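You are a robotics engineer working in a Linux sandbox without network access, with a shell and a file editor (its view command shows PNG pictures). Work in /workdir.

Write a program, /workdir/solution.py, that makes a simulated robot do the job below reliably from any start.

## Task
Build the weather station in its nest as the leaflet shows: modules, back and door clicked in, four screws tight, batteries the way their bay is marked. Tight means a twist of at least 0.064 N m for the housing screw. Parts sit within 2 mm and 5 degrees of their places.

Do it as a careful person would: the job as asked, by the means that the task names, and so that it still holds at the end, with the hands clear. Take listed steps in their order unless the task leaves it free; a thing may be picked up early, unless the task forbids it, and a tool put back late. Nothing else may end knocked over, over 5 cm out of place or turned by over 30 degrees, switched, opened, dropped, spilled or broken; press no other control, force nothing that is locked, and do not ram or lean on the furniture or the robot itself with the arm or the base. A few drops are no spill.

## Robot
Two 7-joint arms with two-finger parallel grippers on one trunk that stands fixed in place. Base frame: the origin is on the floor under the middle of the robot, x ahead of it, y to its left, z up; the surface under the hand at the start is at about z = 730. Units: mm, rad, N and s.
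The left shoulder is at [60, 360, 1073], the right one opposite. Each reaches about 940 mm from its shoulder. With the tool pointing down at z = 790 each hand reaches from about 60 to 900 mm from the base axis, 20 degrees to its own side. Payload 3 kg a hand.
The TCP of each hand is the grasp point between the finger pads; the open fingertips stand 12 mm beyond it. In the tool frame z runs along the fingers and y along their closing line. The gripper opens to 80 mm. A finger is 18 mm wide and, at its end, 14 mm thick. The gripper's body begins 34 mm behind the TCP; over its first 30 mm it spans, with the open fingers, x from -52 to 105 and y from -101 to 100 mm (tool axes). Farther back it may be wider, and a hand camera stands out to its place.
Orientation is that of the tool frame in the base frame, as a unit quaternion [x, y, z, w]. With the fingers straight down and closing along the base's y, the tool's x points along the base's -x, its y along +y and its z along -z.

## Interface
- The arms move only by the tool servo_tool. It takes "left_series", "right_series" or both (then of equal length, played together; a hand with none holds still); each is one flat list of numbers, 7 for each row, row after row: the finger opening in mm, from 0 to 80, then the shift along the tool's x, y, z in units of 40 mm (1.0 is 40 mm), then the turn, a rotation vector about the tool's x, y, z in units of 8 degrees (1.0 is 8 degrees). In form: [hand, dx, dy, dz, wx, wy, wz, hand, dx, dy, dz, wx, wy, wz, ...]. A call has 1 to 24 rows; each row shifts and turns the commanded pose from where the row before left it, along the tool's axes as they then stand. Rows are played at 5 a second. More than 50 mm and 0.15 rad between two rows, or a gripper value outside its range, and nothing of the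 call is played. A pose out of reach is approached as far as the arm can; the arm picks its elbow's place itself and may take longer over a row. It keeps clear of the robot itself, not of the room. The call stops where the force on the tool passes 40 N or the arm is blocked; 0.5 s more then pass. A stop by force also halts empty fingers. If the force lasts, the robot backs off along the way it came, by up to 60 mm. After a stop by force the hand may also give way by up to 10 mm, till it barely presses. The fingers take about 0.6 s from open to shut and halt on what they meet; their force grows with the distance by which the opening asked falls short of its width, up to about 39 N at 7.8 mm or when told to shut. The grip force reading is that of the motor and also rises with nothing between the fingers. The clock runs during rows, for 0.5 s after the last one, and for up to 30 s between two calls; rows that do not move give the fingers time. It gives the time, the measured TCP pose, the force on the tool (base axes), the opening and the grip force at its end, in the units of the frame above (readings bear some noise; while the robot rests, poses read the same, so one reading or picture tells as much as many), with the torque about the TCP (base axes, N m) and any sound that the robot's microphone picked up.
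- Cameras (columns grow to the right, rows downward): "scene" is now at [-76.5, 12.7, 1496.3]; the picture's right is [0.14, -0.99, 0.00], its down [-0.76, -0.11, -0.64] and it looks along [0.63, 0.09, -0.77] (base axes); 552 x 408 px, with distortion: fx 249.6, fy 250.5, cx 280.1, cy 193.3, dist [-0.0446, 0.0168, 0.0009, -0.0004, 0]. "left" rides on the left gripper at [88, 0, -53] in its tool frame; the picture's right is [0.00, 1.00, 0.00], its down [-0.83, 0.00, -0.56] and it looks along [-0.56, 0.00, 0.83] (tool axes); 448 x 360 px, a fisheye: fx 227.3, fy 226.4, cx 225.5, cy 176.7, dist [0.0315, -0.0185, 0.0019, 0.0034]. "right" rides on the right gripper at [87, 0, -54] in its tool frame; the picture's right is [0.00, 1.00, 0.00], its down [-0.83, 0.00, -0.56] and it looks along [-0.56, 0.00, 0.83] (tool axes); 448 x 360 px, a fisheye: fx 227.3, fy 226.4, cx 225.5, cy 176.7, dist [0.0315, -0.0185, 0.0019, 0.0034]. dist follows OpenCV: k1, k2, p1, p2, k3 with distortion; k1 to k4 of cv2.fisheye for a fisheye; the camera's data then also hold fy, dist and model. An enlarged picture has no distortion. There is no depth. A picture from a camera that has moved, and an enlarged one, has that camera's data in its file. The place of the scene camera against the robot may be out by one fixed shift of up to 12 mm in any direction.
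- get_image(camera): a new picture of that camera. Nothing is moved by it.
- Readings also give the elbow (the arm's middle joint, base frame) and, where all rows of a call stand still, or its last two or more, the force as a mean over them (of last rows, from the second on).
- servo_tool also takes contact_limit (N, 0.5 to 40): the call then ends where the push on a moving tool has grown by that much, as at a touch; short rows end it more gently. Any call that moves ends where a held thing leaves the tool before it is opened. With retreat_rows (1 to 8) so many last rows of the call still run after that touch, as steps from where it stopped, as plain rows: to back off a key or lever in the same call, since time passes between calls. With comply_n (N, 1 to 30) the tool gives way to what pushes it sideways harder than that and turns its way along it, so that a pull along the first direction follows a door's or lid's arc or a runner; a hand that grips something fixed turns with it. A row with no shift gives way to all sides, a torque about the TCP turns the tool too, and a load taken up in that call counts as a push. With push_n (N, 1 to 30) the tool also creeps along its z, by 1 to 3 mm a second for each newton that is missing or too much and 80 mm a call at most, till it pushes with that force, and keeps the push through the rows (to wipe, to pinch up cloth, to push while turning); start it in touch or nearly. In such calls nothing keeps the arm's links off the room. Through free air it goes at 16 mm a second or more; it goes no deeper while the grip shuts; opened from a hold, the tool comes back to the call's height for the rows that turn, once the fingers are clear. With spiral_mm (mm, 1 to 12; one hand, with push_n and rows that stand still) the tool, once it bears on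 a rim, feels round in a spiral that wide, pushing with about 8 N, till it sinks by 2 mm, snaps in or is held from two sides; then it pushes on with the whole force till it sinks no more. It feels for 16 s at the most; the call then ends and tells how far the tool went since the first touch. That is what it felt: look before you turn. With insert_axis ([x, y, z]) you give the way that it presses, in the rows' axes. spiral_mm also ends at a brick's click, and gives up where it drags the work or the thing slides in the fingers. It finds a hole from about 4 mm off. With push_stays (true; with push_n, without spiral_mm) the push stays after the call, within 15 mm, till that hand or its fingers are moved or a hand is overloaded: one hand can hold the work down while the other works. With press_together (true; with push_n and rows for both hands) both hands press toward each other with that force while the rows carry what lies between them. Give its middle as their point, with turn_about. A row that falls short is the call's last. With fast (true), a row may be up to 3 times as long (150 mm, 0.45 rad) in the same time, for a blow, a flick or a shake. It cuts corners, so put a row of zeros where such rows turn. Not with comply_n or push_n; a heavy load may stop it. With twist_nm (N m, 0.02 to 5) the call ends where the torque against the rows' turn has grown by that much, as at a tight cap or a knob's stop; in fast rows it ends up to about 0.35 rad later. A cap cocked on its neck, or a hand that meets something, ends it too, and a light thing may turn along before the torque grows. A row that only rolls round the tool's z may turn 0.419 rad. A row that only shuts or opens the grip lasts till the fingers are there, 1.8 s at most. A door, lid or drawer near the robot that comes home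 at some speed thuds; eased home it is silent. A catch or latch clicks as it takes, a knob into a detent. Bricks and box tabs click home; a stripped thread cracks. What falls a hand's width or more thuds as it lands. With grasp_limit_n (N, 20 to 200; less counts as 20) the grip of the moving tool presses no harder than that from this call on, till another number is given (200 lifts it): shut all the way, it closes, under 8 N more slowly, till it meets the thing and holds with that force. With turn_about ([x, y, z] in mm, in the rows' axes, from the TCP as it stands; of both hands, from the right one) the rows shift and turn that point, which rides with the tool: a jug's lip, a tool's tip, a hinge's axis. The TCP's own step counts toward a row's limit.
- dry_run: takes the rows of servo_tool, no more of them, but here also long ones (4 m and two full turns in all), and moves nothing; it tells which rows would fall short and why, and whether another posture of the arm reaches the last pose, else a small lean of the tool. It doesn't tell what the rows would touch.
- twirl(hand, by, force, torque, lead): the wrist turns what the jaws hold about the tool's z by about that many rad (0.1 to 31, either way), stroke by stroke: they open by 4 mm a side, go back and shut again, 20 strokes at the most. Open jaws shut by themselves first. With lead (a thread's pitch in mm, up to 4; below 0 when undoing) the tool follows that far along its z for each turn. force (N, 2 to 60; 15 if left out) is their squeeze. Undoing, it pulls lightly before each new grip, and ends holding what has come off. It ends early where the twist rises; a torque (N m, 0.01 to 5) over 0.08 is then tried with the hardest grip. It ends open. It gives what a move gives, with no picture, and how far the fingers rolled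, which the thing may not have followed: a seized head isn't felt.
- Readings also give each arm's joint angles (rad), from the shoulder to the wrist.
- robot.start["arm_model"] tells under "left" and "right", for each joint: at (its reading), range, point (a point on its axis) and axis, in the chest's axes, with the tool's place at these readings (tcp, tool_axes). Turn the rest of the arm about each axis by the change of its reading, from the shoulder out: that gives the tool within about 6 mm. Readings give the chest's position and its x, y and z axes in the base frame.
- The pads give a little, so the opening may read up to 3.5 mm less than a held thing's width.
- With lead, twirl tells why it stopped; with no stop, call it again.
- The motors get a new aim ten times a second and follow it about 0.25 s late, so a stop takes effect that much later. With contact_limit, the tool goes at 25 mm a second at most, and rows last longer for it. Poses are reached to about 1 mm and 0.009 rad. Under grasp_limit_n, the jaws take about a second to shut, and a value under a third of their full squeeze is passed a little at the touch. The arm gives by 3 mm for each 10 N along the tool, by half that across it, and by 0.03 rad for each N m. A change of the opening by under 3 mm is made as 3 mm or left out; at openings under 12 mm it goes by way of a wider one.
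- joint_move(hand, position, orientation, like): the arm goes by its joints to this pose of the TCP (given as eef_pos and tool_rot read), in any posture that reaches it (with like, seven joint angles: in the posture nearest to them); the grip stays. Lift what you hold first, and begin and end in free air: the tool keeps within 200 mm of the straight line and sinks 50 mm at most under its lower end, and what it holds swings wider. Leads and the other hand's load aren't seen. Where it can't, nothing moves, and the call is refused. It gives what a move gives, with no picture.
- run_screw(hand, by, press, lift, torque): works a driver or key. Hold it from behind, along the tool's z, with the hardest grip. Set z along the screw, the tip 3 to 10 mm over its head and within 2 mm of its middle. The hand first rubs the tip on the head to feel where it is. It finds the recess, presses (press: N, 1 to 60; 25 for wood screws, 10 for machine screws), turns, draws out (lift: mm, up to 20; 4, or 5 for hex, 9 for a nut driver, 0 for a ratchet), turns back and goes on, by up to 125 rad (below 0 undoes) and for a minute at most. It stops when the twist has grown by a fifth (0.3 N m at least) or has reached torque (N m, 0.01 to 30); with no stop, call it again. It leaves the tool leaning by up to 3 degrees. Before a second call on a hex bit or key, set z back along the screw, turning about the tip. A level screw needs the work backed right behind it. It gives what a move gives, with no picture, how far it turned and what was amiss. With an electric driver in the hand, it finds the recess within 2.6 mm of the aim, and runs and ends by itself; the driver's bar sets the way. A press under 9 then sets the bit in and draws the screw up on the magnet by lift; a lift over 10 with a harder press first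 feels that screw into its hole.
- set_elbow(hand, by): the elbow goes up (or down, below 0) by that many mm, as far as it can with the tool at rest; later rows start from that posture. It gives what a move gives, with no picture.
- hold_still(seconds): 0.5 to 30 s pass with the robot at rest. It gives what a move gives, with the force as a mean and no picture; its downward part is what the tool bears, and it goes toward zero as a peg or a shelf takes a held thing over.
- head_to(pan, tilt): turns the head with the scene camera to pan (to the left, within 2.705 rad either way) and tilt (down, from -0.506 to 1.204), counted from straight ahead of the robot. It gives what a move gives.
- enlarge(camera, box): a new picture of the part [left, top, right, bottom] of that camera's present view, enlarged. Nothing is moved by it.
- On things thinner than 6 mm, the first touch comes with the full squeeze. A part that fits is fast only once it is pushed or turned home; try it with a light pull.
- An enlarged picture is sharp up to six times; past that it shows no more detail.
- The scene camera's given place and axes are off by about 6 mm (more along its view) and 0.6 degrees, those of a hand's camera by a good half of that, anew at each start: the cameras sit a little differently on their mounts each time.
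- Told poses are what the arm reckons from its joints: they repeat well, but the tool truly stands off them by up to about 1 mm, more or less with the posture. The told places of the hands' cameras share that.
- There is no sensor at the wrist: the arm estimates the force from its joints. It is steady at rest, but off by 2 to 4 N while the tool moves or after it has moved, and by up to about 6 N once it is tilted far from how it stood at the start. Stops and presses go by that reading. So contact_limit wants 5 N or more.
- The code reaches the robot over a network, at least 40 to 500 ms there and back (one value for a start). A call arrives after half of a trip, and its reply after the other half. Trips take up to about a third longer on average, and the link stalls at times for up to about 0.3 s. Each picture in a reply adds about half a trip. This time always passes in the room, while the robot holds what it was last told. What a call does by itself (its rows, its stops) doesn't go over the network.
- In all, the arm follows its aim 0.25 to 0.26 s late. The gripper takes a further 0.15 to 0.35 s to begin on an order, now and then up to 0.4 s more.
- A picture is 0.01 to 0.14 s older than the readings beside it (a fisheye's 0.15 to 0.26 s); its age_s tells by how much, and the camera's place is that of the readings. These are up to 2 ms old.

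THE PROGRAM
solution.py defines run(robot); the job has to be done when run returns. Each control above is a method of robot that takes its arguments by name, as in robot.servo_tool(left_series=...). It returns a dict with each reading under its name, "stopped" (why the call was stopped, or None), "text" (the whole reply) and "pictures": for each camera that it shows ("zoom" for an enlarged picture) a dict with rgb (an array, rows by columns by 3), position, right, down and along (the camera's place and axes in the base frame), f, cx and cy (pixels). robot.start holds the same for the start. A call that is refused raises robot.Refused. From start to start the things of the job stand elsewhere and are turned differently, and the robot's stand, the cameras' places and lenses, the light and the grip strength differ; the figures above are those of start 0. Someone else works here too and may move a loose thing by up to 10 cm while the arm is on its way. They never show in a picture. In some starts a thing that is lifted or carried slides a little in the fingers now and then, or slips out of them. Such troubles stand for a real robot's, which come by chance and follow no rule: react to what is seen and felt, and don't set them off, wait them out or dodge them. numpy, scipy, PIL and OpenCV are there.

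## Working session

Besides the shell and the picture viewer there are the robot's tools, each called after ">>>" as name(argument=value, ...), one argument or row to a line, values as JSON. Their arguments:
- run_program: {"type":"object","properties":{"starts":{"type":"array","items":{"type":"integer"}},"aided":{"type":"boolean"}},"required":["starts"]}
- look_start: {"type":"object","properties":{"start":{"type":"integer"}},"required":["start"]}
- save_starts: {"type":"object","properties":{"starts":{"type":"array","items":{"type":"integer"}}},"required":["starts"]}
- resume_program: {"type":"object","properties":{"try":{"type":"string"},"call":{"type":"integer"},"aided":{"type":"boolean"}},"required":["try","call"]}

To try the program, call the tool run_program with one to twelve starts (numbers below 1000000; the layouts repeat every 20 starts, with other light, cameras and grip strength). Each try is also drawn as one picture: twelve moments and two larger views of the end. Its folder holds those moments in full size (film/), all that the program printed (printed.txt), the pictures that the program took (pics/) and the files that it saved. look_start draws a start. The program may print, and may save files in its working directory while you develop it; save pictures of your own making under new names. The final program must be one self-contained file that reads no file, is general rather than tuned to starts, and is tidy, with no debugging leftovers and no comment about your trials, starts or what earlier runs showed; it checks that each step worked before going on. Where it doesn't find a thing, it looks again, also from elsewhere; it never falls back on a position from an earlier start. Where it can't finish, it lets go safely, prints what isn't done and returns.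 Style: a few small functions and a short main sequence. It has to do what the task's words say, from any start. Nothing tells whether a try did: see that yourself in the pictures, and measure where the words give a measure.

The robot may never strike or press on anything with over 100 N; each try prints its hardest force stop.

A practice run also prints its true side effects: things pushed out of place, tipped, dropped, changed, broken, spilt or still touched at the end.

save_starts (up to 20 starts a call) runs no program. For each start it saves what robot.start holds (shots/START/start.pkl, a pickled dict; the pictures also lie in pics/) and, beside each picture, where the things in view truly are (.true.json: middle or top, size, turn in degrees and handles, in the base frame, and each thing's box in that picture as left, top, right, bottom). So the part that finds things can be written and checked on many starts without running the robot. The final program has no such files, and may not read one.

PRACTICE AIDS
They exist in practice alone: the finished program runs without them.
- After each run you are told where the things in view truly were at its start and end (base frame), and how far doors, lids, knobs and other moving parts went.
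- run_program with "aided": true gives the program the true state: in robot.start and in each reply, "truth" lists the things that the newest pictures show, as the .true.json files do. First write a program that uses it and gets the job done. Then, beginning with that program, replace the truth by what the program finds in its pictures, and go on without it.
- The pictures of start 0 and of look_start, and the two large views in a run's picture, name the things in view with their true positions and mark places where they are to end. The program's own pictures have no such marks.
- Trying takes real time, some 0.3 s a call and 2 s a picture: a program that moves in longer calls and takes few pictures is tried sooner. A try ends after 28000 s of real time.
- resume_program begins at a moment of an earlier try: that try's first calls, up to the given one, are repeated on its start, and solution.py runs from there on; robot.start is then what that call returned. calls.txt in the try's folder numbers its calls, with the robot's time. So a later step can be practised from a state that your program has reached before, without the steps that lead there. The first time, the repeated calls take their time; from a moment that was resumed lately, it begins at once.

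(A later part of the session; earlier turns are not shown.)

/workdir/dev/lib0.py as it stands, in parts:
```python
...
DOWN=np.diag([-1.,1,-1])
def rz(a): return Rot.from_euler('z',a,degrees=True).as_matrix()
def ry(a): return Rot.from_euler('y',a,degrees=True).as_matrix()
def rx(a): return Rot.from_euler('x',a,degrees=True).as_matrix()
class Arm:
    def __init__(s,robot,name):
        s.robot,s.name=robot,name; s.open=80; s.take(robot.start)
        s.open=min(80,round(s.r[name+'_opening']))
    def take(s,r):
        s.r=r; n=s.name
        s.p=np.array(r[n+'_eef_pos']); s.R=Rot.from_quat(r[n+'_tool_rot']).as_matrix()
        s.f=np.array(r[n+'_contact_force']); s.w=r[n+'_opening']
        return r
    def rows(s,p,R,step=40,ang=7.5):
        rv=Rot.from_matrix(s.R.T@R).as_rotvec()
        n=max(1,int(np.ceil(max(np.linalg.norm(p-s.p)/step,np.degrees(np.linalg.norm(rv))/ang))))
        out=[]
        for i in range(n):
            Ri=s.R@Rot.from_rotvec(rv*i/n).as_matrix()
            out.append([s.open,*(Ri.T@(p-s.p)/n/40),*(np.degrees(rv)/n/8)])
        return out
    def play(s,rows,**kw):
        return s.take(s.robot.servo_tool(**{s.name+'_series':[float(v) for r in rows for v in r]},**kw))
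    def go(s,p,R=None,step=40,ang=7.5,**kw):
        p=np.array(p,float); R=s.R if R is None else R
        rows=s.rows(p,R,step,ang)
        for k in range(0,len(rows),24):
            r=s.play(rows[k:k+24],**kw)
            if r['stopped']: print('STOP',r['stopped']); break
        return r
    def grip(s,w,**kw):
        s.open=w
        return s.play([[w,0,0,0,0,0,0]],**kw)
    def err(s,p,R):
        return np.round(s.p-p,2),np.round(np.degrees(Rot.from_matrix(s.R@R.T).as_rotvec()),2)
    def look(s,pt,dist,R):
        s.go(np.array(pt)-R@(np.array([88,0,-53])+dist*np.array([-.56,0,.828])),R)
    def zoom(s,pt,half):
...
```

View /workdir/dev/m.png

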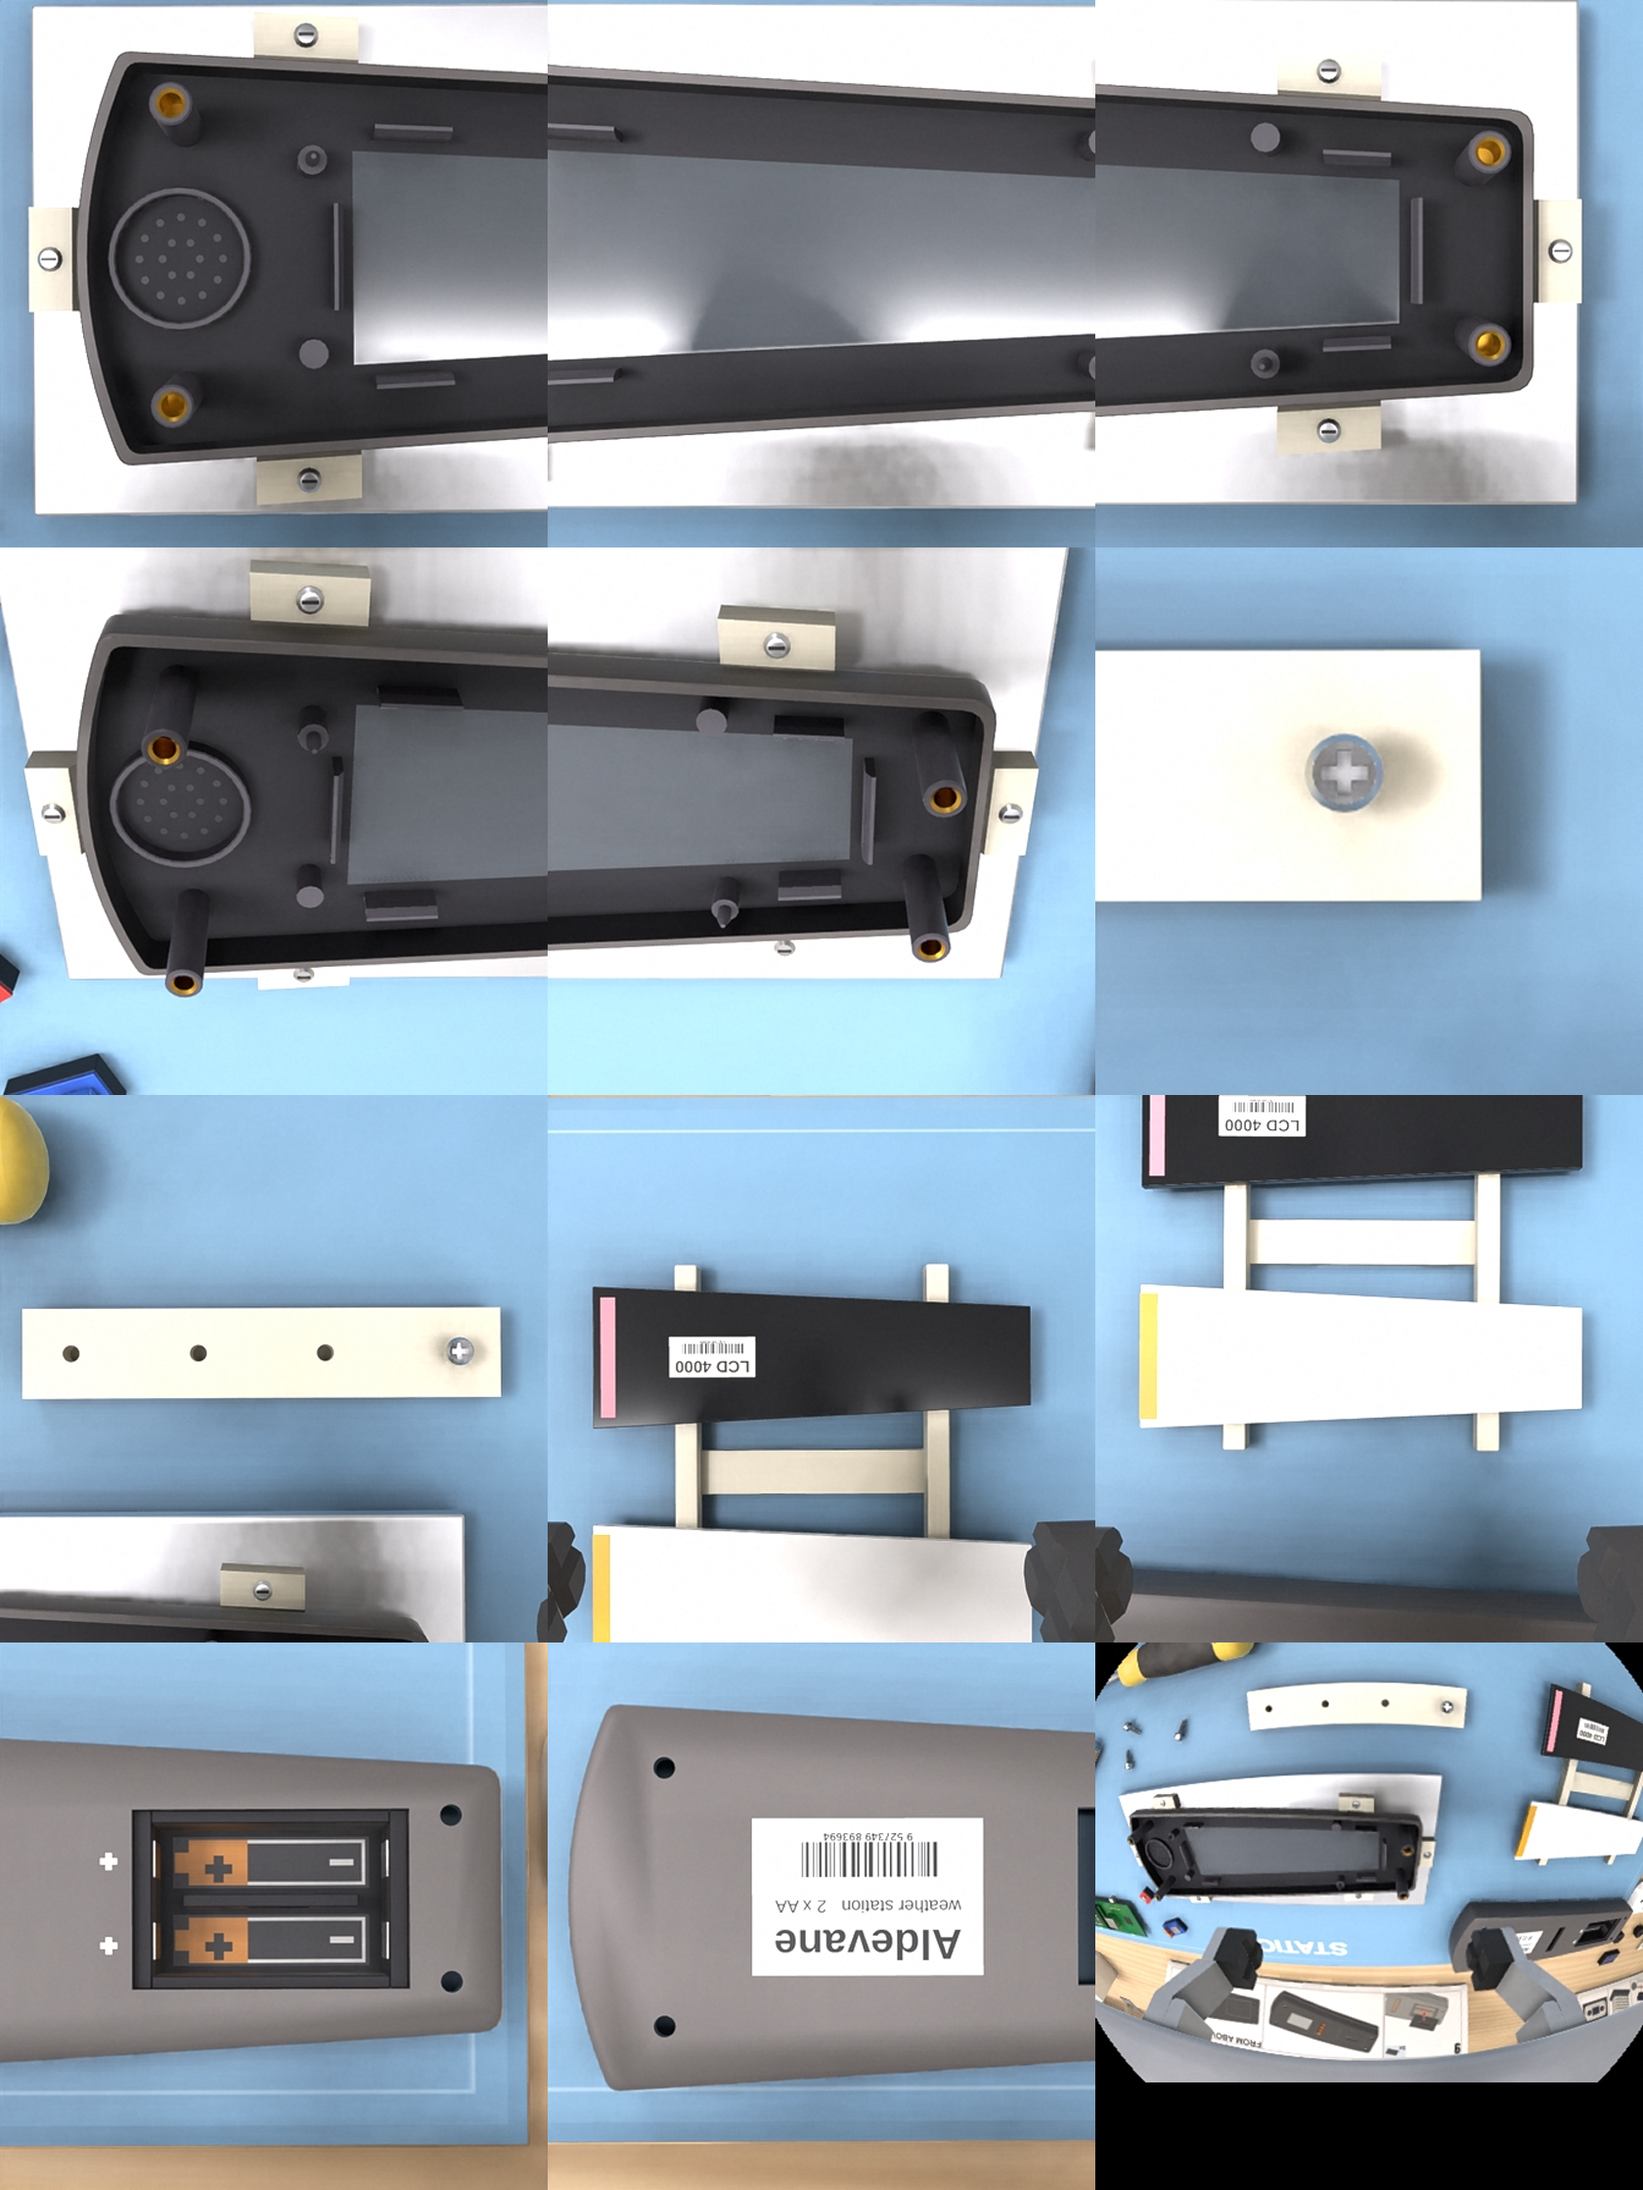

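View /workdir/dev/m2.png

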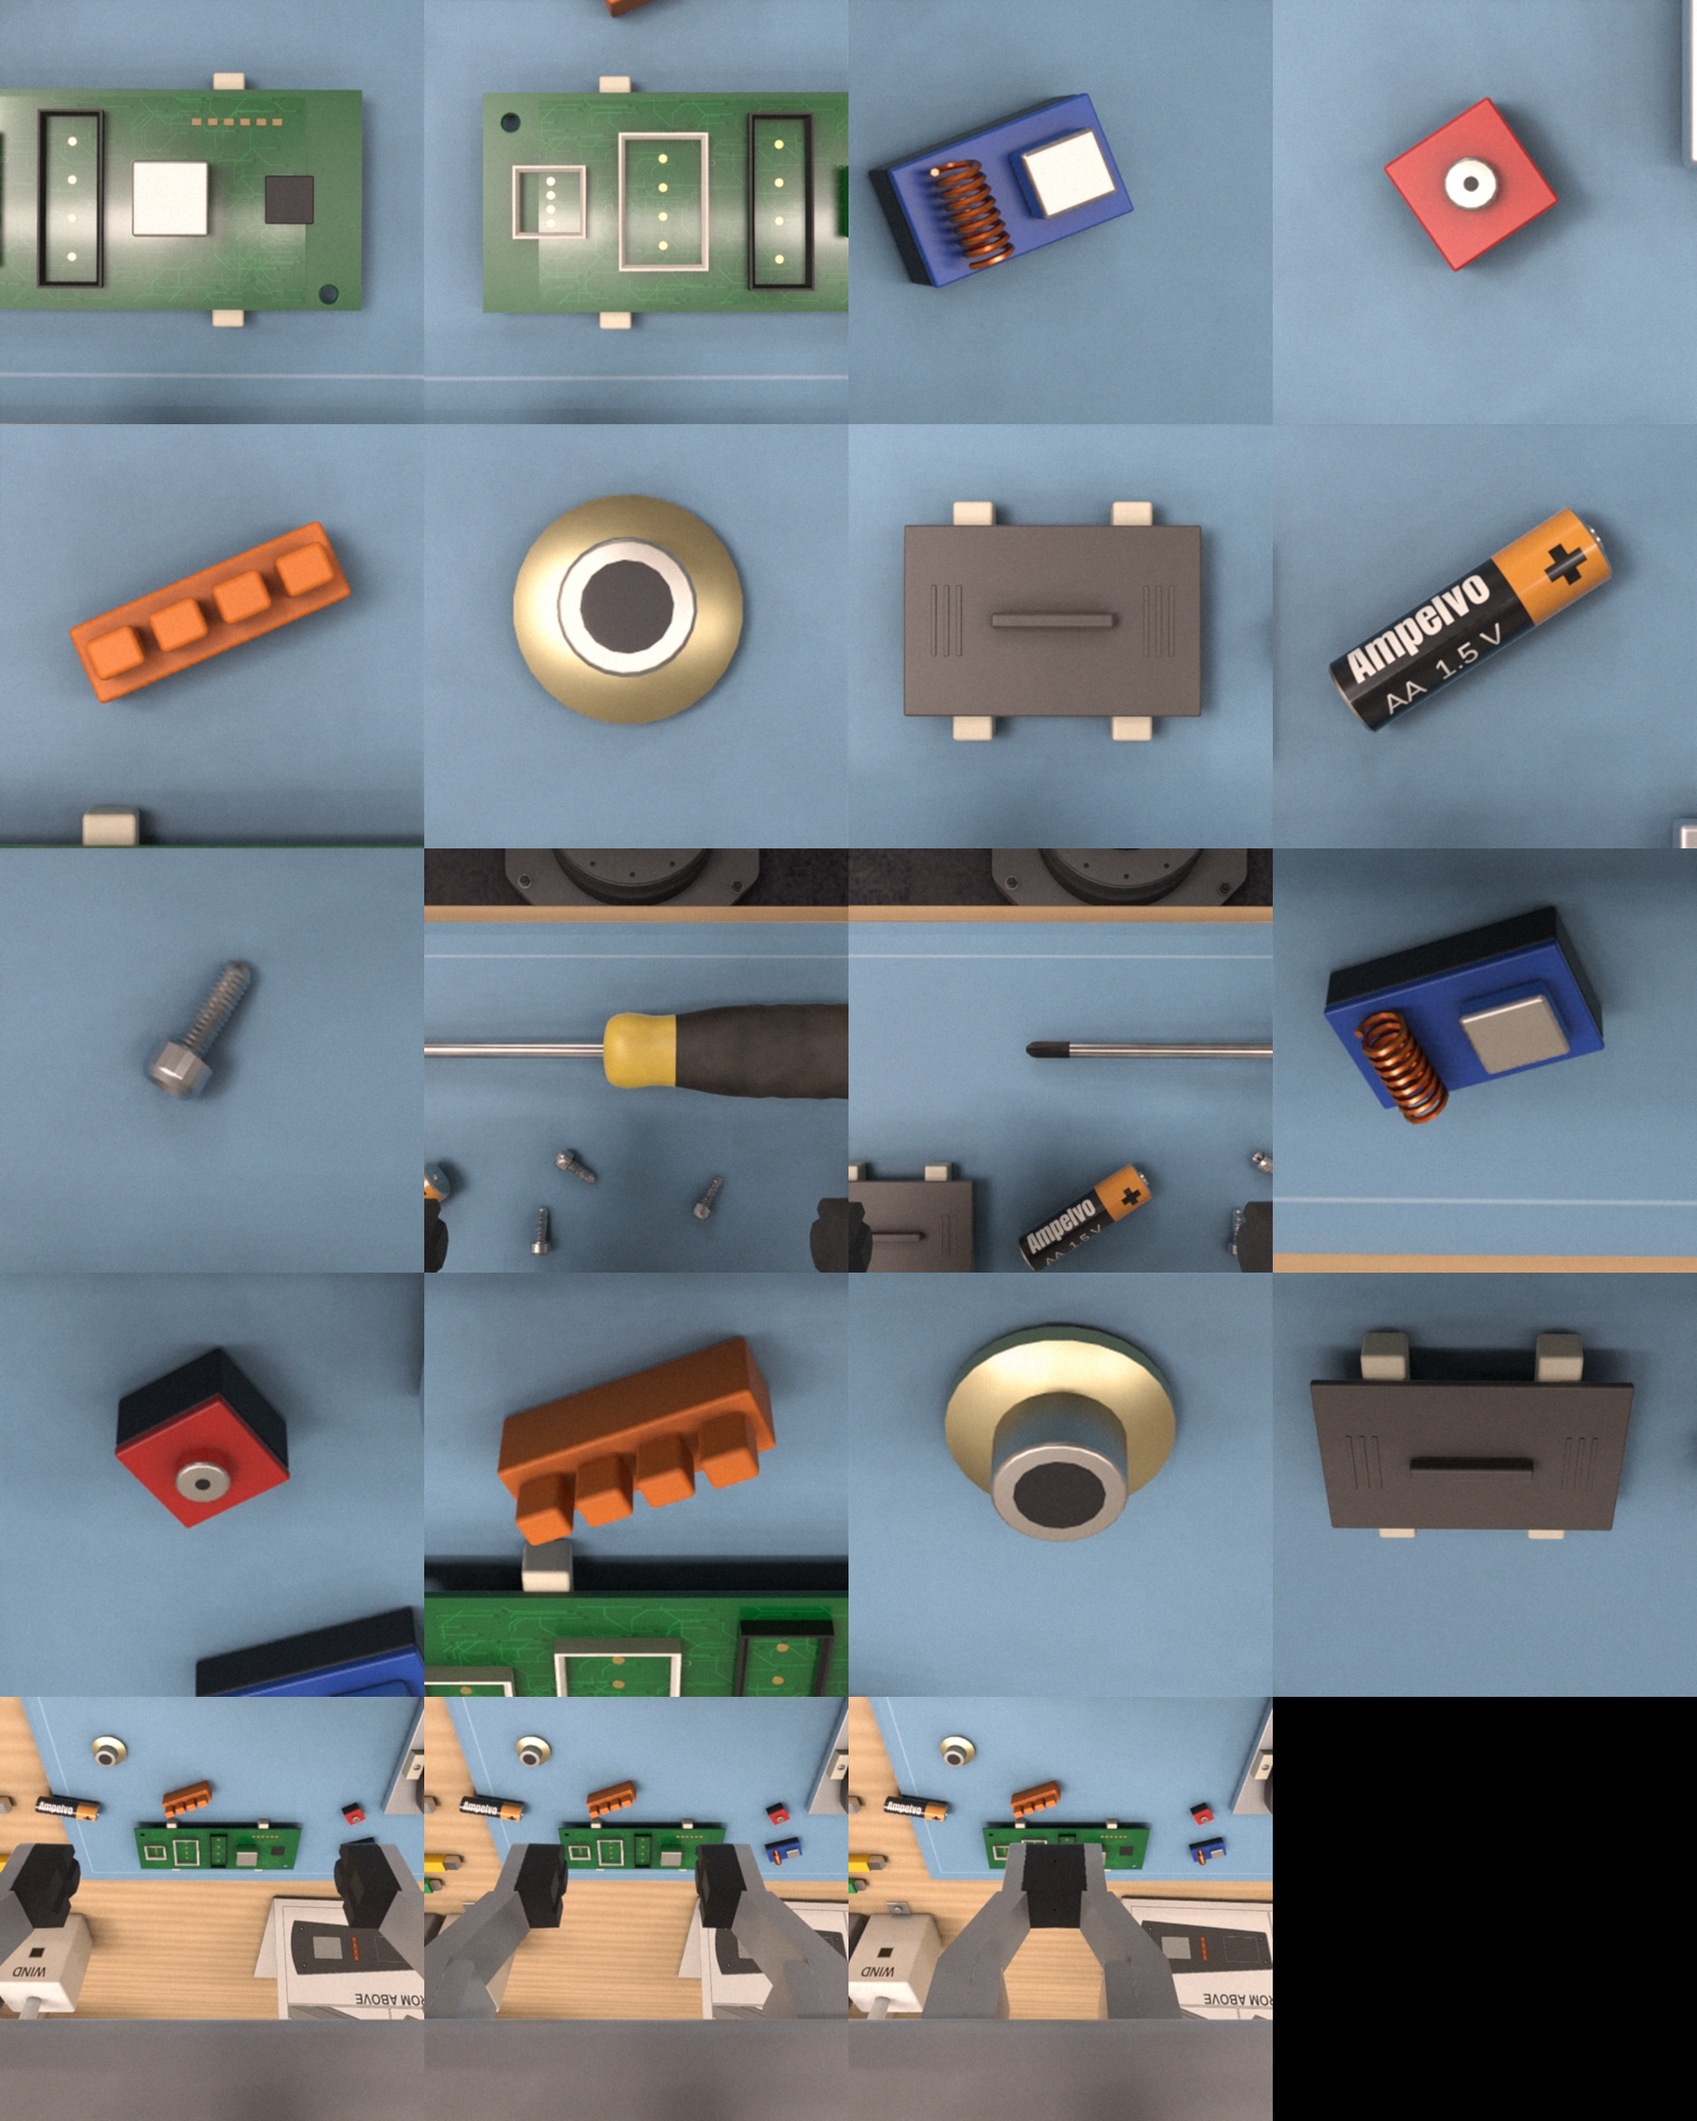

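```bash
cd /workdir; cat dev/lib0.py - > solution.py <<'E'
def run(robot):
    L,A=Arm(robot,'left'),Arm(robot,'right')
    P=np.array([560,-100,850.])
    t=time.time()
    A.go(P,DOWN)
    def pr(tag): print(tag,*A.err(P,DOWN),A.f,A.r['time'],A.r['right_wrist_torque'])
    pr('go')
    for k in range(2):
        A.take(robot.hold_still(seconds=1)); pr('hold')
    for k in range(3):
        A.play([[80,0,0,0,0,0,0]]); pr('zero')
    for ax in range(3):
        for sg in (1,-1):
            for k in range(5):
                r=[80,0,0,0,0,0,0]; r[1+ax]=sg*0.3/40
                A.play([r]); pr(f'ax{ax} {sg}')
    for ax in (0,2):
        for sg in (1,-1):
            for k in range(4):
                r=[80,0,0,0,0,0,0]; r[4+ax]=sg*0.3/8
                A.play([r]); pr(f'rot{ax} {sg}')
    for k in range(4):
        A.play([[80,0,0,-.5,0,0,0]]); pr('up20')
        A.play([[80,0,0,.05,0,0,0]]*10); pr('down20')
    for k in range(2):
        A.play([[80,0.5,0,0,0,0,0]]); pr('x20')
        A.play([[80,-.05,0,0,0,0,0]]*10); pr('back')
    print(time.time()-t)
E
```

```text
(no output)
```

>>> run_program(
  starts=[0],
)

```text
start 0: the program ran to its end; ended at 78 s after 64 calls; force stops 0; side effects: none; picture: runs/005_start0/film.png
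truly, at the start (base frame, mm): display glass middle [466.0, 350.0, 747.0], turned -90.0 degrees; backlight panel middle [550.0, 350.0, 747.0], turned -90.0 degrees; speaker middle [563.0, -278.0, 745.0], turned -109.0 degrees; main board middle [668.0, -195.0, 752.0], turned -90.0 degrees; key block middle [606.0, -220.0, 749.0], turned 24.0 degrees; radio module middle [673.0, -63.0, 745.0], turned -158.0 degrees; pressure module middle [626.0, -79.0, 744.0], turned 35.0 degrees; station back housing middle [668.0, 355.0, 750.0], turned -90.0 degrees; housing screw middle [461.0, -21.0, 741.0], turned 53.0 degrees; housing screw middle [472.0, 28.0, 741.0], turned 149.0 degrees; housing screw middle [484.0, -34.0, 741.0], turned 178.0 degrees; battery door middle [483.0, -160.0, 749.0], turned -90.0 degrees; black and copper battery middle [477.0, -90.0, 745.0], turned 123.0 degrees; black and copper battery middle [619.0, -320.0, 745.0], turned 78.0 degrees; screw rack middle [468.0, 150.0, 743.0], turned 0.0 degrees; glass rest middle [508.0, 350.0, 742.0], turned -90.0 degrees
truly, at the end (base frame, mm): display glass middle [466.0, 350.0, 747.0], turned -90.0 degrees; backlight panel middle [550.0, 350.0, 747.0], turned -90.0 degrees; speaker middle [563.0, -278.0, 745.0], turned -109.0 degrees; main board middle [668.0, -195.0, 752.0], turned -90.0 degrees; key block middle [606.0, -220.0, 749.0], turned 24.0 degrees; radio module middle [673.0, -63.0, 745.0], turned -158.0 degrees; pressure module middle [626.0, -79.0, 744.0], turned 35.0 degrees; station back housing middle [668.0, 355.0, 750.0], turned -90.0 degrees; housing screw middle [461.0, -21.0, 741.0], turned 53.0 degrees; housing screw middle [472.0, 28.0, 741.0], turned 149.0 degrees; housing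 screw middle [484.0, -34.0, 741.0], turned 178.0 degrees; battery door middle [483.0, -160.0, 749.0], turned -90.0 degrees; black and copper battery middle [477.0, -90.0, 745.0], turned 123.0 degrees; black and copper battery middle [619.0, -320.0, 745.0], turned 78.0 degrees; cover rest middle [483.0, -160.0, 742.0], turned -90.0 degrees; circuit board rest middle [668.0, -195.0, 742.0], turned -90.0 degrees
. 0.] [0.3 1.1 0.3] 36.7 [-0.08, -0.01, 0.08]
ax2 -1 [-0.2  0.2  0.4] [0.11 0.   0.  ] [-0.2  0.9  0.4] 37.6 [-0.02, -0.09, 0.03]
ax2 -1 [-0.1  0.2 -0.3] [0. 0. 0.] [0.  0.5 0.3] 38.7 [0.02, -0.06, 0.04]
rot0 1 [-0.1  0.2 -0.3] [0. 0. 0.] [0.1 0.5 0.2] 39.7 [0.03, -0.06, 0.04]
rot0 1 [-0.1  0.3 -0.3] [-0.46  0.    0.  ] [0.2 0.8 0.8] 40.7 [0.03, -0.15, -0.02]
rot0 1 [-0.1  0.3 -0.3] [-0.92 -0.11 -0.11] [0.5 0.8 0.5] 41.7 [0.02, -0.12, 0.05]
rot0 1 [-0.2  0.4 -0.3] [-0.92 -0.11  0.  ] [0.4 0.8 0.4] 42.7 [0.02, -0.13, 0.05]
rot0 -1 [-0.2  0.4 -0.3] [-0.92 -0.11  0.  ] [0.5 0.8 0.5] 43.7 [0.02, -0.12, 0.05]
rot0 -1 [-0.2  0.5 -0.3] [-0.46  0.    0.  ] [0.3 0.8 0.3] 44.7 [-0.01, -0.05, 0.0]
rot0 -1 [-0.1  0.3 -0.3] [-0.46  0.    0.  ] [0.4 0.9 0.2] 45.7 [-0.02, -0.04, 0.0]
rot0 -1 [-0.2  0.3 -0.3] [0.11 0.   0.  ] [0.  0.8 0.2] 46.7 [0.01, -0.1, -0.03]
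rot2 1 [-0.1  0.3 -0.2] [0. 0. 0.] [-0.1  0.8  0.2] 47.7 [0.01, -0.11, -0.03]
rot2 1 [-0.1  0.3 -0.3] [ 0.    0.   -0.46] [0.1 0.7 0.5] 48.8 [0.04, -0.05, 0.0]
rot2 1 [-0.1  0.2 -0.2] [ 0.    0.   -1.03] [-0.1  0.6  0.9] 49.8 [0.01, -0.11, 0.1]
rot2 1 [-0.1  0.3 -0.2] [ 0.    0.   -1.03] [-0.2  0.6  0.9] 50.8 [0.0, -0.12, 0.1]
rot2 -1 [-0.1  0.3 -0.2] [ 0.    0.   -1.03] [-0.2  0.6  0.9] 51.8 [0.0, -0.12, 0.1]
rot2 -1 [-0.1  0.3 -0.2] [ 0.    0.   -0.46] [-0.2  0.3  0.9] 52.8 [0.05, -0.13, 0.06]
rot2 -1 [-0.1  0.3 -0.2] [ 0.    0.   -0.46] [-0.2  0.2  0.9] 53.8 [0.06, -0.13, 0.07]
rot2 -1 [-0.1  0.3 -0.2] [0. 0. 0.] [-0.4  0.2  0.9] 54.8 [0.06, -0.21, 0.09]
up20 [-0.1  0.3 20. ] [0.11 0.   0.  ] [-1.3 -0.6  1.4] 55.8 [-0.07, -0.34, -0.07]
down20 [-0.2  0.6  0.4] [0. 0. 0.] [-2.2  0.2  1.8] 58.6 [0.04, -0.34, 0.15]
up20 [-0.2  0.3 19.8] [0.11 0.   0.  ] [-0.9  0.  -1.4] 59.6 [-0.04, -0.2, 0.12]
down20 [0.1 0.4 0.1] [0. 0. 0.] [-0.2  1.3  0. ] 62.4 [-0.28, -0.16, 0.3]
up20 [-0.2  0.2 19.2] [0. 0. 0.] [-2.9  1.  -1.6] 63.3 [-0.26, -0.57, 0.13]
down20 [-0.2  0.7  0.1] [0. 0. 0.] [-1.8  0.1  0.6] 66.1 [-0.21, -0.29, 0.2]
up20 [ 0.2  0.2 19.8] [0.11 0.   0.  ] [-1.5  0.4 -1. ] 67.2 [-0.12, -0.41, 0.04]
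down20 [0.  0.2 0.2] [0. 0. 0.] [-0.5 -0.5  0.2] 69.9 [-0.06, -0.35, 0.3]
x20 [-20.6  -0.1  -0.2] [ 0.   -0.11  0.  ] [ 0.2 -1.2 -0.4] 71.0 [0.19, -0.19, 0.24]
back [-0.3  0.4  0.1] [0.   0.11 0.  ] [-3.3  0.5  0.2] 73.8 [-0.12, -0.35, 0.13]
x20 [-20.1  -0.7  -0.1] [ 0.11 -0.11  0.  ] [-2.2  2.   1.5] 74.8 [-0.15, -0.41, 0.11]
back [-0.5 -0.1  0.2] [0. 0. 0.] [-2.3  1.   2.6] 77.6 [-0.29, -0.4, 0.19]
38.215487480163574
```

```bash
cd /workdir; cat runs/005*/printed.txt
```

```text
go [-0.3  0.2  0.9] [0.   0.11 0.  ] [-0.6  1.2  0.1] 1.9 [-0.23, 0.03, 0.06]
hold [-0.2  0.3  0. ] [0. 0. 0.] [-0.6  1.4  0. ] 3.6 [-0.21, -0.04, 0.14]
hold [-0.3  0.3 -0.1] [0. 0. 0.] [-0.6  1.4  0. ] 5.4 [-0.21, -0.05, 0.14]
zero [-0.3  0.3 -0.1] [0. 0. 0.] [-0.6  1.4 -0.1] 6.5 [-0.21, -0.04, 0.14]
zero [-0.3  0.3 -0.1] [0. 0. 0.] [-0.6  1.4  0. ] 7.4 [-0.21, -0.04, 0.14]
zero [-0.3  0.3 -0.1] [0. 0. 0.] [-0.6  1.4  0.1] 8.4 [-0.21, -0.05, 0.14]
ax0 1 [-0.3  0.3 -0.1] [0. 0. 0.] [-0.6  1.5  0.1] 9.4 [-0.21, -0.05, 0.14]
ax0 1 [-0.3  0.3 -0.1] [0. 0. 0.] [-0.6  1.5  0. ] 10.4 [-0.21, -0.04, 0.14]
ax0 1 [-1.2 -0.1  0.2] [0. 0. 0.] [ 0.1  1.4 -0.1] 11.4 [-0.15, 0.0, 0.07]
ax0 1 [-1.2 -0.1  0.2] [0. 0. 0.] [ 0.1  1.4 -0.2] 12.4 [-0.15, 0.0, 0.07]
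ax0 1 [-1.2 -0.1  0.2] [0. 0. 0.] [ 0.1  1.3 -0.2] 13.4 [-0.15, -0.01, 0.08]
ax0 -1 [-1.2 -0.1  0.2] [0. 0. 0.] [ 0.2  1.4 -0.2] 14.5 [-0.15, 0.0, 0.08]
ax0 -1 [-1.2 -0.1  0.2] [0. 0. 0.] [ 0.1  1.3 -0.2] 15.5 [-0.15, 0.0, 0.08]
ax0 -1 [-1.2 -0.1  0.2] [0. 0. 0.] [ 0.2  1.4 -0.1] 16.5 [-0.16, 0.0, 0.07]
ax0 -1 [-0.2  0.2  0.2] [0.   0.11 0.  ] [ 0.4  1.  -0.5] 17.4 [-0.07, -0.02, 0.08]
ax0 -1 [-0.3  0.2  0.2] [0. 0. 0.] [ 0.3  1.1 -0.3] 18.5 [-0.07, -0.03, 0.08]
ax1 1 [-0.3  0.2  0.2] [0. 0. 0.] [ 0.3  1.  -0.3] 19.5 [-0.06, -0.03, 0.08]
ax1 1 [-0.3  0.2  0.2] [0. 0. 0.] [ 0.3  1.1 -0.4] 20.5 [-0.08, -0.03, 0.08]
ax1 1 [-0.6  1.1  0.1] [0. 0. 0.] [ 0.   1.  -0.2] 21.5 [-0.09, -0.03, 0.09]
ax1 1 [-0.6  1.   0.1] [0. 0. 0.] [ 0.2  1.  -0.2] 22.5 [-0.09, -0.01, 0.1]
ax1 1 [-0.6  1.   0.1] [0. 0. 0.] [ 0.1  1.1 -0.1] 23.5 [-0.1, -0.02, 0.1]
ax1 -1 [-0.6  1.   0.1] [0. 0. 0.] [0.1 1.1 0. ] 24.5 [-0.1, -0.02, 0.1]
ax1 -1 [-0.6  1.   0.1] [0. 0. 0.] [ 0.3  1.2 -0.1] 25.6 [-0.1, -0.01, 0.1]
ax1 -1 [-0.6  1.   0.1] [0. 0. 0.] [ 0.2  1.1 -0.1] 26.6 [-0.11, -0.01, 0.1]
ax1 -1 [-0.3  0.1  0.2] [0. 0. 0.] [0.5 1.3 0.3] 27.6 [-0.14, 0.05, 0.07]
ax1 -1 [-0.3  0.1  0.2] [0. 0. 0.] [0.4 1.4 0.4] 28.6 [-0.15, 0.04, 0.08]
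ax2 1 [-0.3  0.1  0.2] [0. 0. 0.] [0.4 1.3 0.3] 29.6 [-0.14, 0.05, 0.07]
ax2 1 [-0.2  0.2 -0.8] [0.   0.11 0.  ] [0.4 1.2 0.3] 30.6 [-0.09, -0.01, 0.07]
ax2 1 [-0.2  0.2 -0.7] [0. 0. 0.] [0.3 1.2 0.3] 31.6 [-0.09, -0.02, 0.08]
ax2 1 [-0.2  0.2 -0.7] [0. 0. 0.] [0.3 1.1 0.4] 32.6 [-0.07, -0.03, 0.08]
ax2 1 [-0.2  0.2 -0.7] [0. 0. 0.] [0.3 1.2 0.3] 33.6 [-0.09, -0.02, 0.07]
ax2 -1 [-0.2  0.2 -0.7] [0. 0. 0.] [0.4 1.1 0.4] 34.7 [-0.09, -0.01, 0.07]
ax2 -1 [-0.2  0.2 -0.7] [0. 0. 0.] [0.5 1.2 0.4] 35.7 [-0.08, 0.0, 0.08]
ax2 -1 [-0.2  0.2 -0.7] [0. 0. 0.] [0.3 1.1 0.3] 36.7 [-0.08, -0.01, 0.08]
ax2 -1 [-0.2  0.2  0.4] [0.11 0.   0.  ] [-0.2  0.9  0.4] 37.6 [-0.02, -0.09, 0.03]
ax2 -1 [-0.1  0.2 -0.3] [0. 0. 0.] [0.  0.5 0.3] 38.7 [0.02, -0.06, 0.04]
rot0 1 [-0.1  0.2 -0.3] [0. 0. 0.] [0.1 0.5 0.2] 39.7 [0.03, -0.06, 0.04]
rot0 1 [-0.1  0.3 -0.3] [-0.46  0.    0.  ] [0.2 0.8 0.8] 40.7 [0.03, -0.15, -0.02]
rot0 1 [-0.1  0.3 -0.3] [-0.92 -0.11 -0.11] [0.5 0.8 0.5] 41.7 [0.02, -0.12, 0.05]
rot0 1 [-0.2  0.4 -0.3] [-0.92 -0.11  0.  ] [0.4 0.8 0.4] 42.7 [0.02, -0.13, 0.05]
rot0 -1 [-0.2  0.4 -0.3] [-0.92 -0.11  0.  ] [0.5 0.8 0.5] 43.7 [0.02, -0.12, 0.05]
rot0 -1 [-0.2  0.5 -0.3] [-0.46  0.    0.  ] [0.3 0.8 0.3] 44.7 [-0.01, -0.05, 0.0]
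rot0 -1 [-0.1  0.3 -0.3] [-0.46  0.    0.  ] [0.4 0.9 0.2] 45.7 [-0.02, -0.04, 0.0]
rot0 -1 [-0.2  0.3 -0.3] [0.11 0.   0.  ] [0.  0.8 0.2] 46.7 [0.01, -0.1, -0.03]
rot2 1 [-0.1  0.3 -0.2] [0. 0. 0.] [-0.1  0.8  0.2] 47.7 [0.01, -0.11, -0.03]
rot2 1 [-0.1  0.3 -0.3] [ 0.    0.   -0.46] [0.1 0.7 0.5] 48.8 [0.04, -0.05, 0.0]
rot2 1 [-0.1  0.2 -0.2] [ 0.    0.   -1.03] [-0.1  0.6  0.9] 49.8 [0.01, -0.11, 0.1]
rot2 1 [-0.1  0.3 -0.2] [ 0.    0.   -1.03] [-0.2  0.6  0.9] 50.8 [0.0, -0.12, 0.1]
rot2 -1 [-0.1  0.3 -0.2] [ 0.    0.   -1.03] [-0.2  0.6  0.9] 51.8 [0.0, -0.12, 0.1]
rot2 -1 [-0.1  0.3 -0.2] [ 0.    0.   -0.46] [-0.2  0.3  0.9] 52.8 [0.05, -0.13, 0.06]
rot2 -1 [-0.1  0.3 -0.2] [ 0.    0.   -0.46] [-0.2  0.2  0.9] 53.8 [0.06, -0.13, 0.07]
rot2 -1 [-0.1  0.3 -0.2] [0. 0. 0.] [-0.4  0.2  0.9] 54.8 [0.06, -0.21, 0.09]
up20 [-0.1  0.3 20. ] [0.11 0.   0.  ] [-1.3 -0.6  1.4] 55.8 [-0.07, -0.34, -0.07]
down20 [-0.2  0.6  0.4] [0. 0. 0.] [-2.2  0.2  1.8] 58.6 [0.04, -0.34, 0.15]
up20 [-0.2  0.3 19.8] [0.11 0.   0.  ] [-0.9  0.  -1.4] 59.6 [-0.04, -0.2, 0.12]
down20 [0.1 0.4 0.1] [0. 0. 0.] [-0.2  1.3  0. ] 62.4 [-0.28, -0.16, 0.3]
up20 [-0.2  0.2 19.2] [0. 0. 0.] [-2.9  1.  -1.6] 63.3 [-0.26, -0.57, 0.13]
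down20 [-0.2  0.7  0.1] [0. 0. 0.] [-1.8  0.1  0.6] 66.1 [-0.21, -0.29, 0.2]
up20 [ 0.2  0.2 19.8] [0.11 0.   0.  ] [-1.5  0.4 -1. ] 67.2 [-0.12, -0.41, 0.04]
down20 [0.  0.2 0.2] [0. 0. 0.] [-0.5 -0.5  0.2] 69.9 [-0.06, -0.35, 0.3]
x20 [-20.6  -0.1  -0.2] [ 0.   -0.11  0.  ] [ 0.2 -1.2 -0.4] 71.0 [0.19, -0.19, 0.24]
back [-0.3  0.4  0.1] [0.   0.11 0.  ] [-3.3  0.5  0.2] 73.8 [-0.12, -0.35, 0.13]
x20 [-20.1  -0.7  -0.1] [ 0.11 -0.11  0.  ] [-2.2  2.   1.5] 74.8 [-0.15, -0.41, 0.11]
back [-0.5 -0.1  0.2] [0. 0. 0.] [-2.3  1.   2.6] 77.6 [-0.29, -0.4, 0.19]
38.215487480163574
```

```bash
cd /workdir; python3 -c "
import cv2,scipy,numpy;print(cv2.__version__,scipy.__version__,numpy.__version__)
import pkgutil;print([m.name for m in pkgutil.iter_modules() if 'site-packages' in str(m.module_finder) ])"
python3 - <<'E'
s=open('/workdir/dev/lib0.py').read()
s=s.replace("s.open=80; s.take(robot.start)","s.open=80; s.take(robot.start); s.cp,s.cR=s.p,s.R")
s=s.replace("""        rv=Rot.from_matrix(s.R.T@R).as_rotvec()
        n=max(1,int(np.ceil(max(np.linalg.norm(p-s.p)/step""","""        rv=Rot.from_matrix(s.cR.T@R).as_rotvec()
        n=max(1,int(np.ceil(max(np.linalg.norm(p-s.cp)/step""")
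s=s.replace("Ri=s.R@","Ri=s.cR@").replace("(p-s.p)/n/40","(p-s.cp)/n/40").replace("R=s.R if R","R=s.cR if R")
s=s.replace("""print('STOP',r['stopped']); break
        return r""","""print('STOP',r['stopped']); s.cp,s.cR=s.p,s.R; return r
        s.cp,s.cR=p,R
        return r""")
open('/workdir/dev/lib0.py','w').write(s)
E
cat dev/lib0.py - > solution.py <<'E'
import pickle
LOG=[]
def run(robot):
    L,A=Arm(robot,'left'),Arm(robot,'right')
    def keep(tag,H,r):
        pic=list(r['pictures'].values())[0]
        LOG.append(dict(tag=tag,hand=H.name,pic=pic,p=H.p,R=H.R,w=H.w))
    L.go([480,300,900],DOWN)
    # touch tests
    P=np.array([400,-230,765.])
    A.go(P+[0,0,100],DOWN); A.go(P,DOWN)
    for w,R,step in ((80,DOWN,2),(0,DOWN,1),(10,DOWN,.5),(10,DOWN@ry(20),1),(10,DOWN@ry(-20),1),(10,DOWN@ry(10),1),(10,DOWN@ry(-10),1),(10,DOWN@rx(15),1)):
        A.grip(w); A.go(P-[0,0,6],R); f0=A.f
        r=A.go(P-[0,0,18],R,step=step,contact_limit=5)
        print('touch',w,step,A.p,A.f,f0,r['time'])
        if w==80: print(r['text'])
        A.take(robot.hold_still(seconds=.5)); print('   hold',A.p,A.f)
        A.go(A.cp+[0,0,10]); A.take(robot.hold_still(seconds=.5)); print('   up',A.p-A.cp,A.err(A.cp,R)[1],A.f)
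        A.cp=A.p; A.cR=A.R
    # fingers against the mat
    A.go([400,-200,790],DOWN)
    for w in (80,40,20,0):
        A.grip(w); A.take(robot.hold_still(seconds=.5))
        keep('fing',A,robot.enlarge(camera='right',box=[125,190,325,350] if w>30 else [185,230,265,310]))
    keep('fing',A,robot.get_image(camera='right'))
    # left camera looks at the right fingers
    A.grip(30)
    T=np.array([520,-30,950.])
    A.go(T,DOWN@rx(90))
    print(A.p,A.R)
    L.look(T,150,rz(-90)@DOWN@ry(34)); keep('other',L,L.zoom(T,30)); keep('other',L,robot.get_image(camera='left'))
    A.go(T,DOWN@rx(90)@rz(90)); A.grip(70)
    keep('other',L,L.zoom(T,30))
    A.go(T,DOWN@rx(90)@rz(45))
    keep('other',L,L.zoom(T+[-25,0,-25],25))
    keep('other',L,L.zoom(T+[25,0,-25],25))
    keep('other',L,robot.get_image(camera='left'))
    pickle.dump(LOG,open('log.pkl','wb'))
E
python3 -c "
import sys;sys.path.insert(0,'dev')
from lib0 import *
print(DOWN@rx(90),DOWN@rx(-90), rz(-90)@DOWN@ry(34),rz(-90)@DOWN@ry(34)@[88,0,-53])"
```

```text
4.12.0 1.16.1 2.3.5
['OpenGL', 'PIL', 'absl', 'etils', 'fsspec', 'glfw', 'importlib_resources', 'mujoco', 'numpy', 'scipy', 'typing_extensions', 'zipp']
[[-1.00000000e+00  0.00000000e+00  0.00000000e+00]
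 [ 0.00000000e+00  2.22044605e-16 -1.00000000e+00]
 [ 0.00000000e+00 -1.00000000e+00 -2.22044605e-16]] [[-1.00000000e+00  0.00000000e+00  0.00000000e+00]
 [ 0.00000000e+00  2.22044605e-16  1.00000000e+00]
 [ 0.00000000e+00  1.00000000e+00 -2.22044605e-16]] [[-1.84083320e-16  1.00000000e+00 -1.24165767e-16]
 [ 8.29037573e-01  2.22044605e-16  5.59192903e-01]
 [ 5.59192903e-01  0.00000000e+00 -8.29037573e-01]] [-9.61854652e-15  4.33180825e+01  9.31479669e+01]
```

```bash
cd /workdir; sed -i 's/DOWN@rx(90)/DOWN@rx(-90)/g; s/L.look(T,150,rz(-90)@DOWN@ry(34))/L.go([520,200,1100],rz(90)@DOWN@ry(34)); L.look(T,190,rz(90)@DOWN@ry(34))/; s/A.go(T,DOWN@rx(-90))$/A.go([450,-200,950]); A.go(T,DOWN@rx(-90))/' solution.py; tail -14 solution.py
```

```text
    keep('fing',A,robot.get_image(camera='right'))
    # left camera looks at the right fingers
    A.grip(30)
    T=np.array([520,-30,950.])
    A.go([450,-200,950]); A.go(T,DOWN@rx(-90))
    print(A.p,A.R)
    L.go([520,200,1100],rz(90)@DOWN@ry(34)); L.look(T,190,rz(90)@DOWN@ry(34)); keep('other',L,L.zoom(T,30)); keep('other',L,robot.get_image(camera='left'))
    A.go(T,DOWN@rx(-90)@rz(90)); A.grip(70)
    keep('other',L,L.zoom(T,30))
    A.go(T,DOWN@rx(-90)@rz(45))
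    keep('other',L,L.zoom(T+[-25,0,-25],25))
    keep('other',L,L.zoom(T+[25,0,-25],25))
    keep('other',L,robot.get_image(camera='left'))
    pickle.dump(LOG,open('log.pkl','wb'))
```

>>> run_program(
  starts=[0],
)

```text
start 0: the program ran to its end; ended at 115 s after 79 calls; force stops 1, the hardest at 40 N; side effects: none; picture: runs/006_start0/film.png
truly, at the start (base frame, mm): display glass middle [466.0, 350.0, 747.0], turned -90.0 degrees; backlight panel middle [550.0, 350.0, 747.0], turned -90.0 degrees; speaker middle [563.0, -278.0, 745.0], turned -109.0 degrees; main board middle [668.0, -195.0, 752.0], turned -90.0 degrees; key block middle [606.0, -220.0, 749.0], turned 24.0 degrees; radio module middle [673.0, -63.0, 745.0], turned -158.0 degrees; pressure module middle [626.0, -79.0, 744.0], turned 35.0 degrees; station back housing middle [668.0, 355.0, 750.0], turned -90.0 degrees; housing screw middle [461.0, -21.0, 741.0], turned 53.0 degrees; housing screw middle [472.0, 28.0, 741.0], turned 149.0 degrees; housing screw middle [484.0, -34.0, 741.0], turned 178.0 degrees; battery door middle [483.0, -160.0, 749.0], turned -90.0 degrees; black and copper battery middle [477.0, -90.0, 745.0], turned 123.0 degrees; black and copper battery middle [619.0, -320.0, 745.0], turned 78.0 degrees; screw rack middle [468.0, 150.0, 743.0], turned 0.0 degrees; glass rest middle [508.0, 350.0, 742.0], turned -90.0 degrees
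truly, at the end (base frame, mm): display glass middle [466.0, 350.0, 747.0], turned -90.0 degrees; backlight panel middle [550.0, 350.0, 747.0], turned -90.0 degrees; speaker middle [563.0, -278.0, 745.0], turned -109.0 degrees; main board middle [668.0, -195.0, 752.0], turned -90.0 degrees; key block middle [606.0, -220.0, 749.0], turned 24.0 degrees; radio module middle [673.0, -63.0, 745.0], turned -158.0 degrees; station back housing middle [668.0, 355.0, 750.0], turned -90.0 degrees; housing screw middle [461.0, -20.0, 741.0], turned 108.0 degrees; housing screw middle [471.0, 28.0, 741.0], turned -156.0 degrees; battery door middle [483.0, -160.0, 749.0], turned -90.0 degrees; black and copper battery middle [477.0, -90.0, 745.0], turned 124.0 degrees; black and copper battery middle [619.0, -320.0, 745.0], turned 78.0 degrees; cross screwdriver middle [418.0, -10.0, 753.0], turned -90.0 degrees; station front housing middle [568.0, 75.0, 761.0], turned -90.0 degrees; assembly nest middle [568.0, 75.0, 746.0], turned -90.0 degrees; light blue kit board middle [548.0, 75.0, 734.0], turned -90.0 degrees
tool changed by as much as was asked; the commanded pose now lies on the row's line, as far along as the tool got
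touch 0 1 [ 399.5 -230.2  749.9] [-1.8  0.4  1.9] [-1.7  1.2 -0.4] 18.9
   hold [ 399.6 -230.1  749.9] [-1.9  0.3  2. ]
   up [ 0.1  0.1 -0.3] [0. 0. 0.] [-1.1  0.1 -0.3]
STOP stopped in row 22 (right hand): the force on the tool changed by as much as was asked; the commanded pose now lies on the row's line, as far along as the tool got
touch 10 0.5 [ 400.2 -230.3  749.8] [0.2 0.5 3. ] [-1.7  0.2 -0.1] 30.2
   hold [ 400.3 -230.2  749.8] [0.4 0.6 2.4]
   up [ 0.   0.1 -0.1] [0. 0. 0.] [-1.   0.3  1.8]
STOP stopped in row 10 (right hand): the force on the tool changed by as much as was asked; the commanded pose now lies on the row's line, as far along as the tool got
touch 10 1 [ 400.2 -229.7  752. ] [-1.4 -0.4  0.1] [-1.1 -0.1 -2.9] 39.2
   hold [ 400.2 -229.7  752. ] [-1.4 -0.1 -1.2]
   up [-0.4 -0.1 -0.4] [0.02 0.04 0.11] [-1.2  0.5 -1.9]
STOP stopped in row 11 (right hand): the force on the tool changed by as much as was asked; the commanded pose now lies on the row's line, as far along as the tool got
touch 10 1 [ 399.8 -230.2  752.5] [-1.1  1.3  1.8] [-1.7  1.4  1. ] 48.9
   hold [ 399.8 -230.1  752.5] [-1.4  1.3  1.8]
   up [ 0.1  1.  -0.7] [ 0.02  0.08 -0.11] [-1.6  0.1  1.1]
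STOP stopped in row 11 (right hand): the force on the tool changed by as much as was asked; the commanded pose now lies on the row's line, as far along as the tool got
touch 10 1 [ 400.9 -230.6  751.2] [-3.6  0.6  2.6] [-2.8  0.  -0.6] 58.2
   hold [ 401.  -230.5  751.2] [-3.2  0.8  1.1]
   up [-0.7  0.  -0.1] [-0.25  0.1  -0.21] [-2.3  0.9  0.4]
STOP stopped in row 10 (right hand): the force on the tool changed by as much as was asked; the commanded pose now lies on the row's line, as far along as the tool got
touch 10 1 [ 400.3 -230.5  751.5] [-2.5 -0.9  2.2] [-1.4 -0.8  0.6] 67.1
   hold [ 400.4 -230.5  751.5] [-2.3 -0.9  2.2]
   up [-0.2  0.9 -0.1] [ 0.44 -0.1   0.27] [-1.6  0.4  1.3]
STOP stopped in row 7 (right hand): the force on the tool changed by as much as was asked; the commanded pose now lies on the row's line, as far along as the tool got
touch 10 1 [ 400.  -229.7  754.5] [-2.9  2.  -0.1] [-3.2  2.2  0.1] 75.5
   hold [ 400.  -229.7  754.5] [-3.3  2.2  0.2]
   up [ 0.  -0.4  0.1] [-0.17 -0.26 -0.2 ] [-1.9  0.5 -1.3]
[520.9 -30.1 949.7] [[-0.99999     0.00142042 -0.00424125]
 [-0.00424525 -0.00282583  0.999987  ]
 [ 0.00140842  0.999995    0.00283184]]
```

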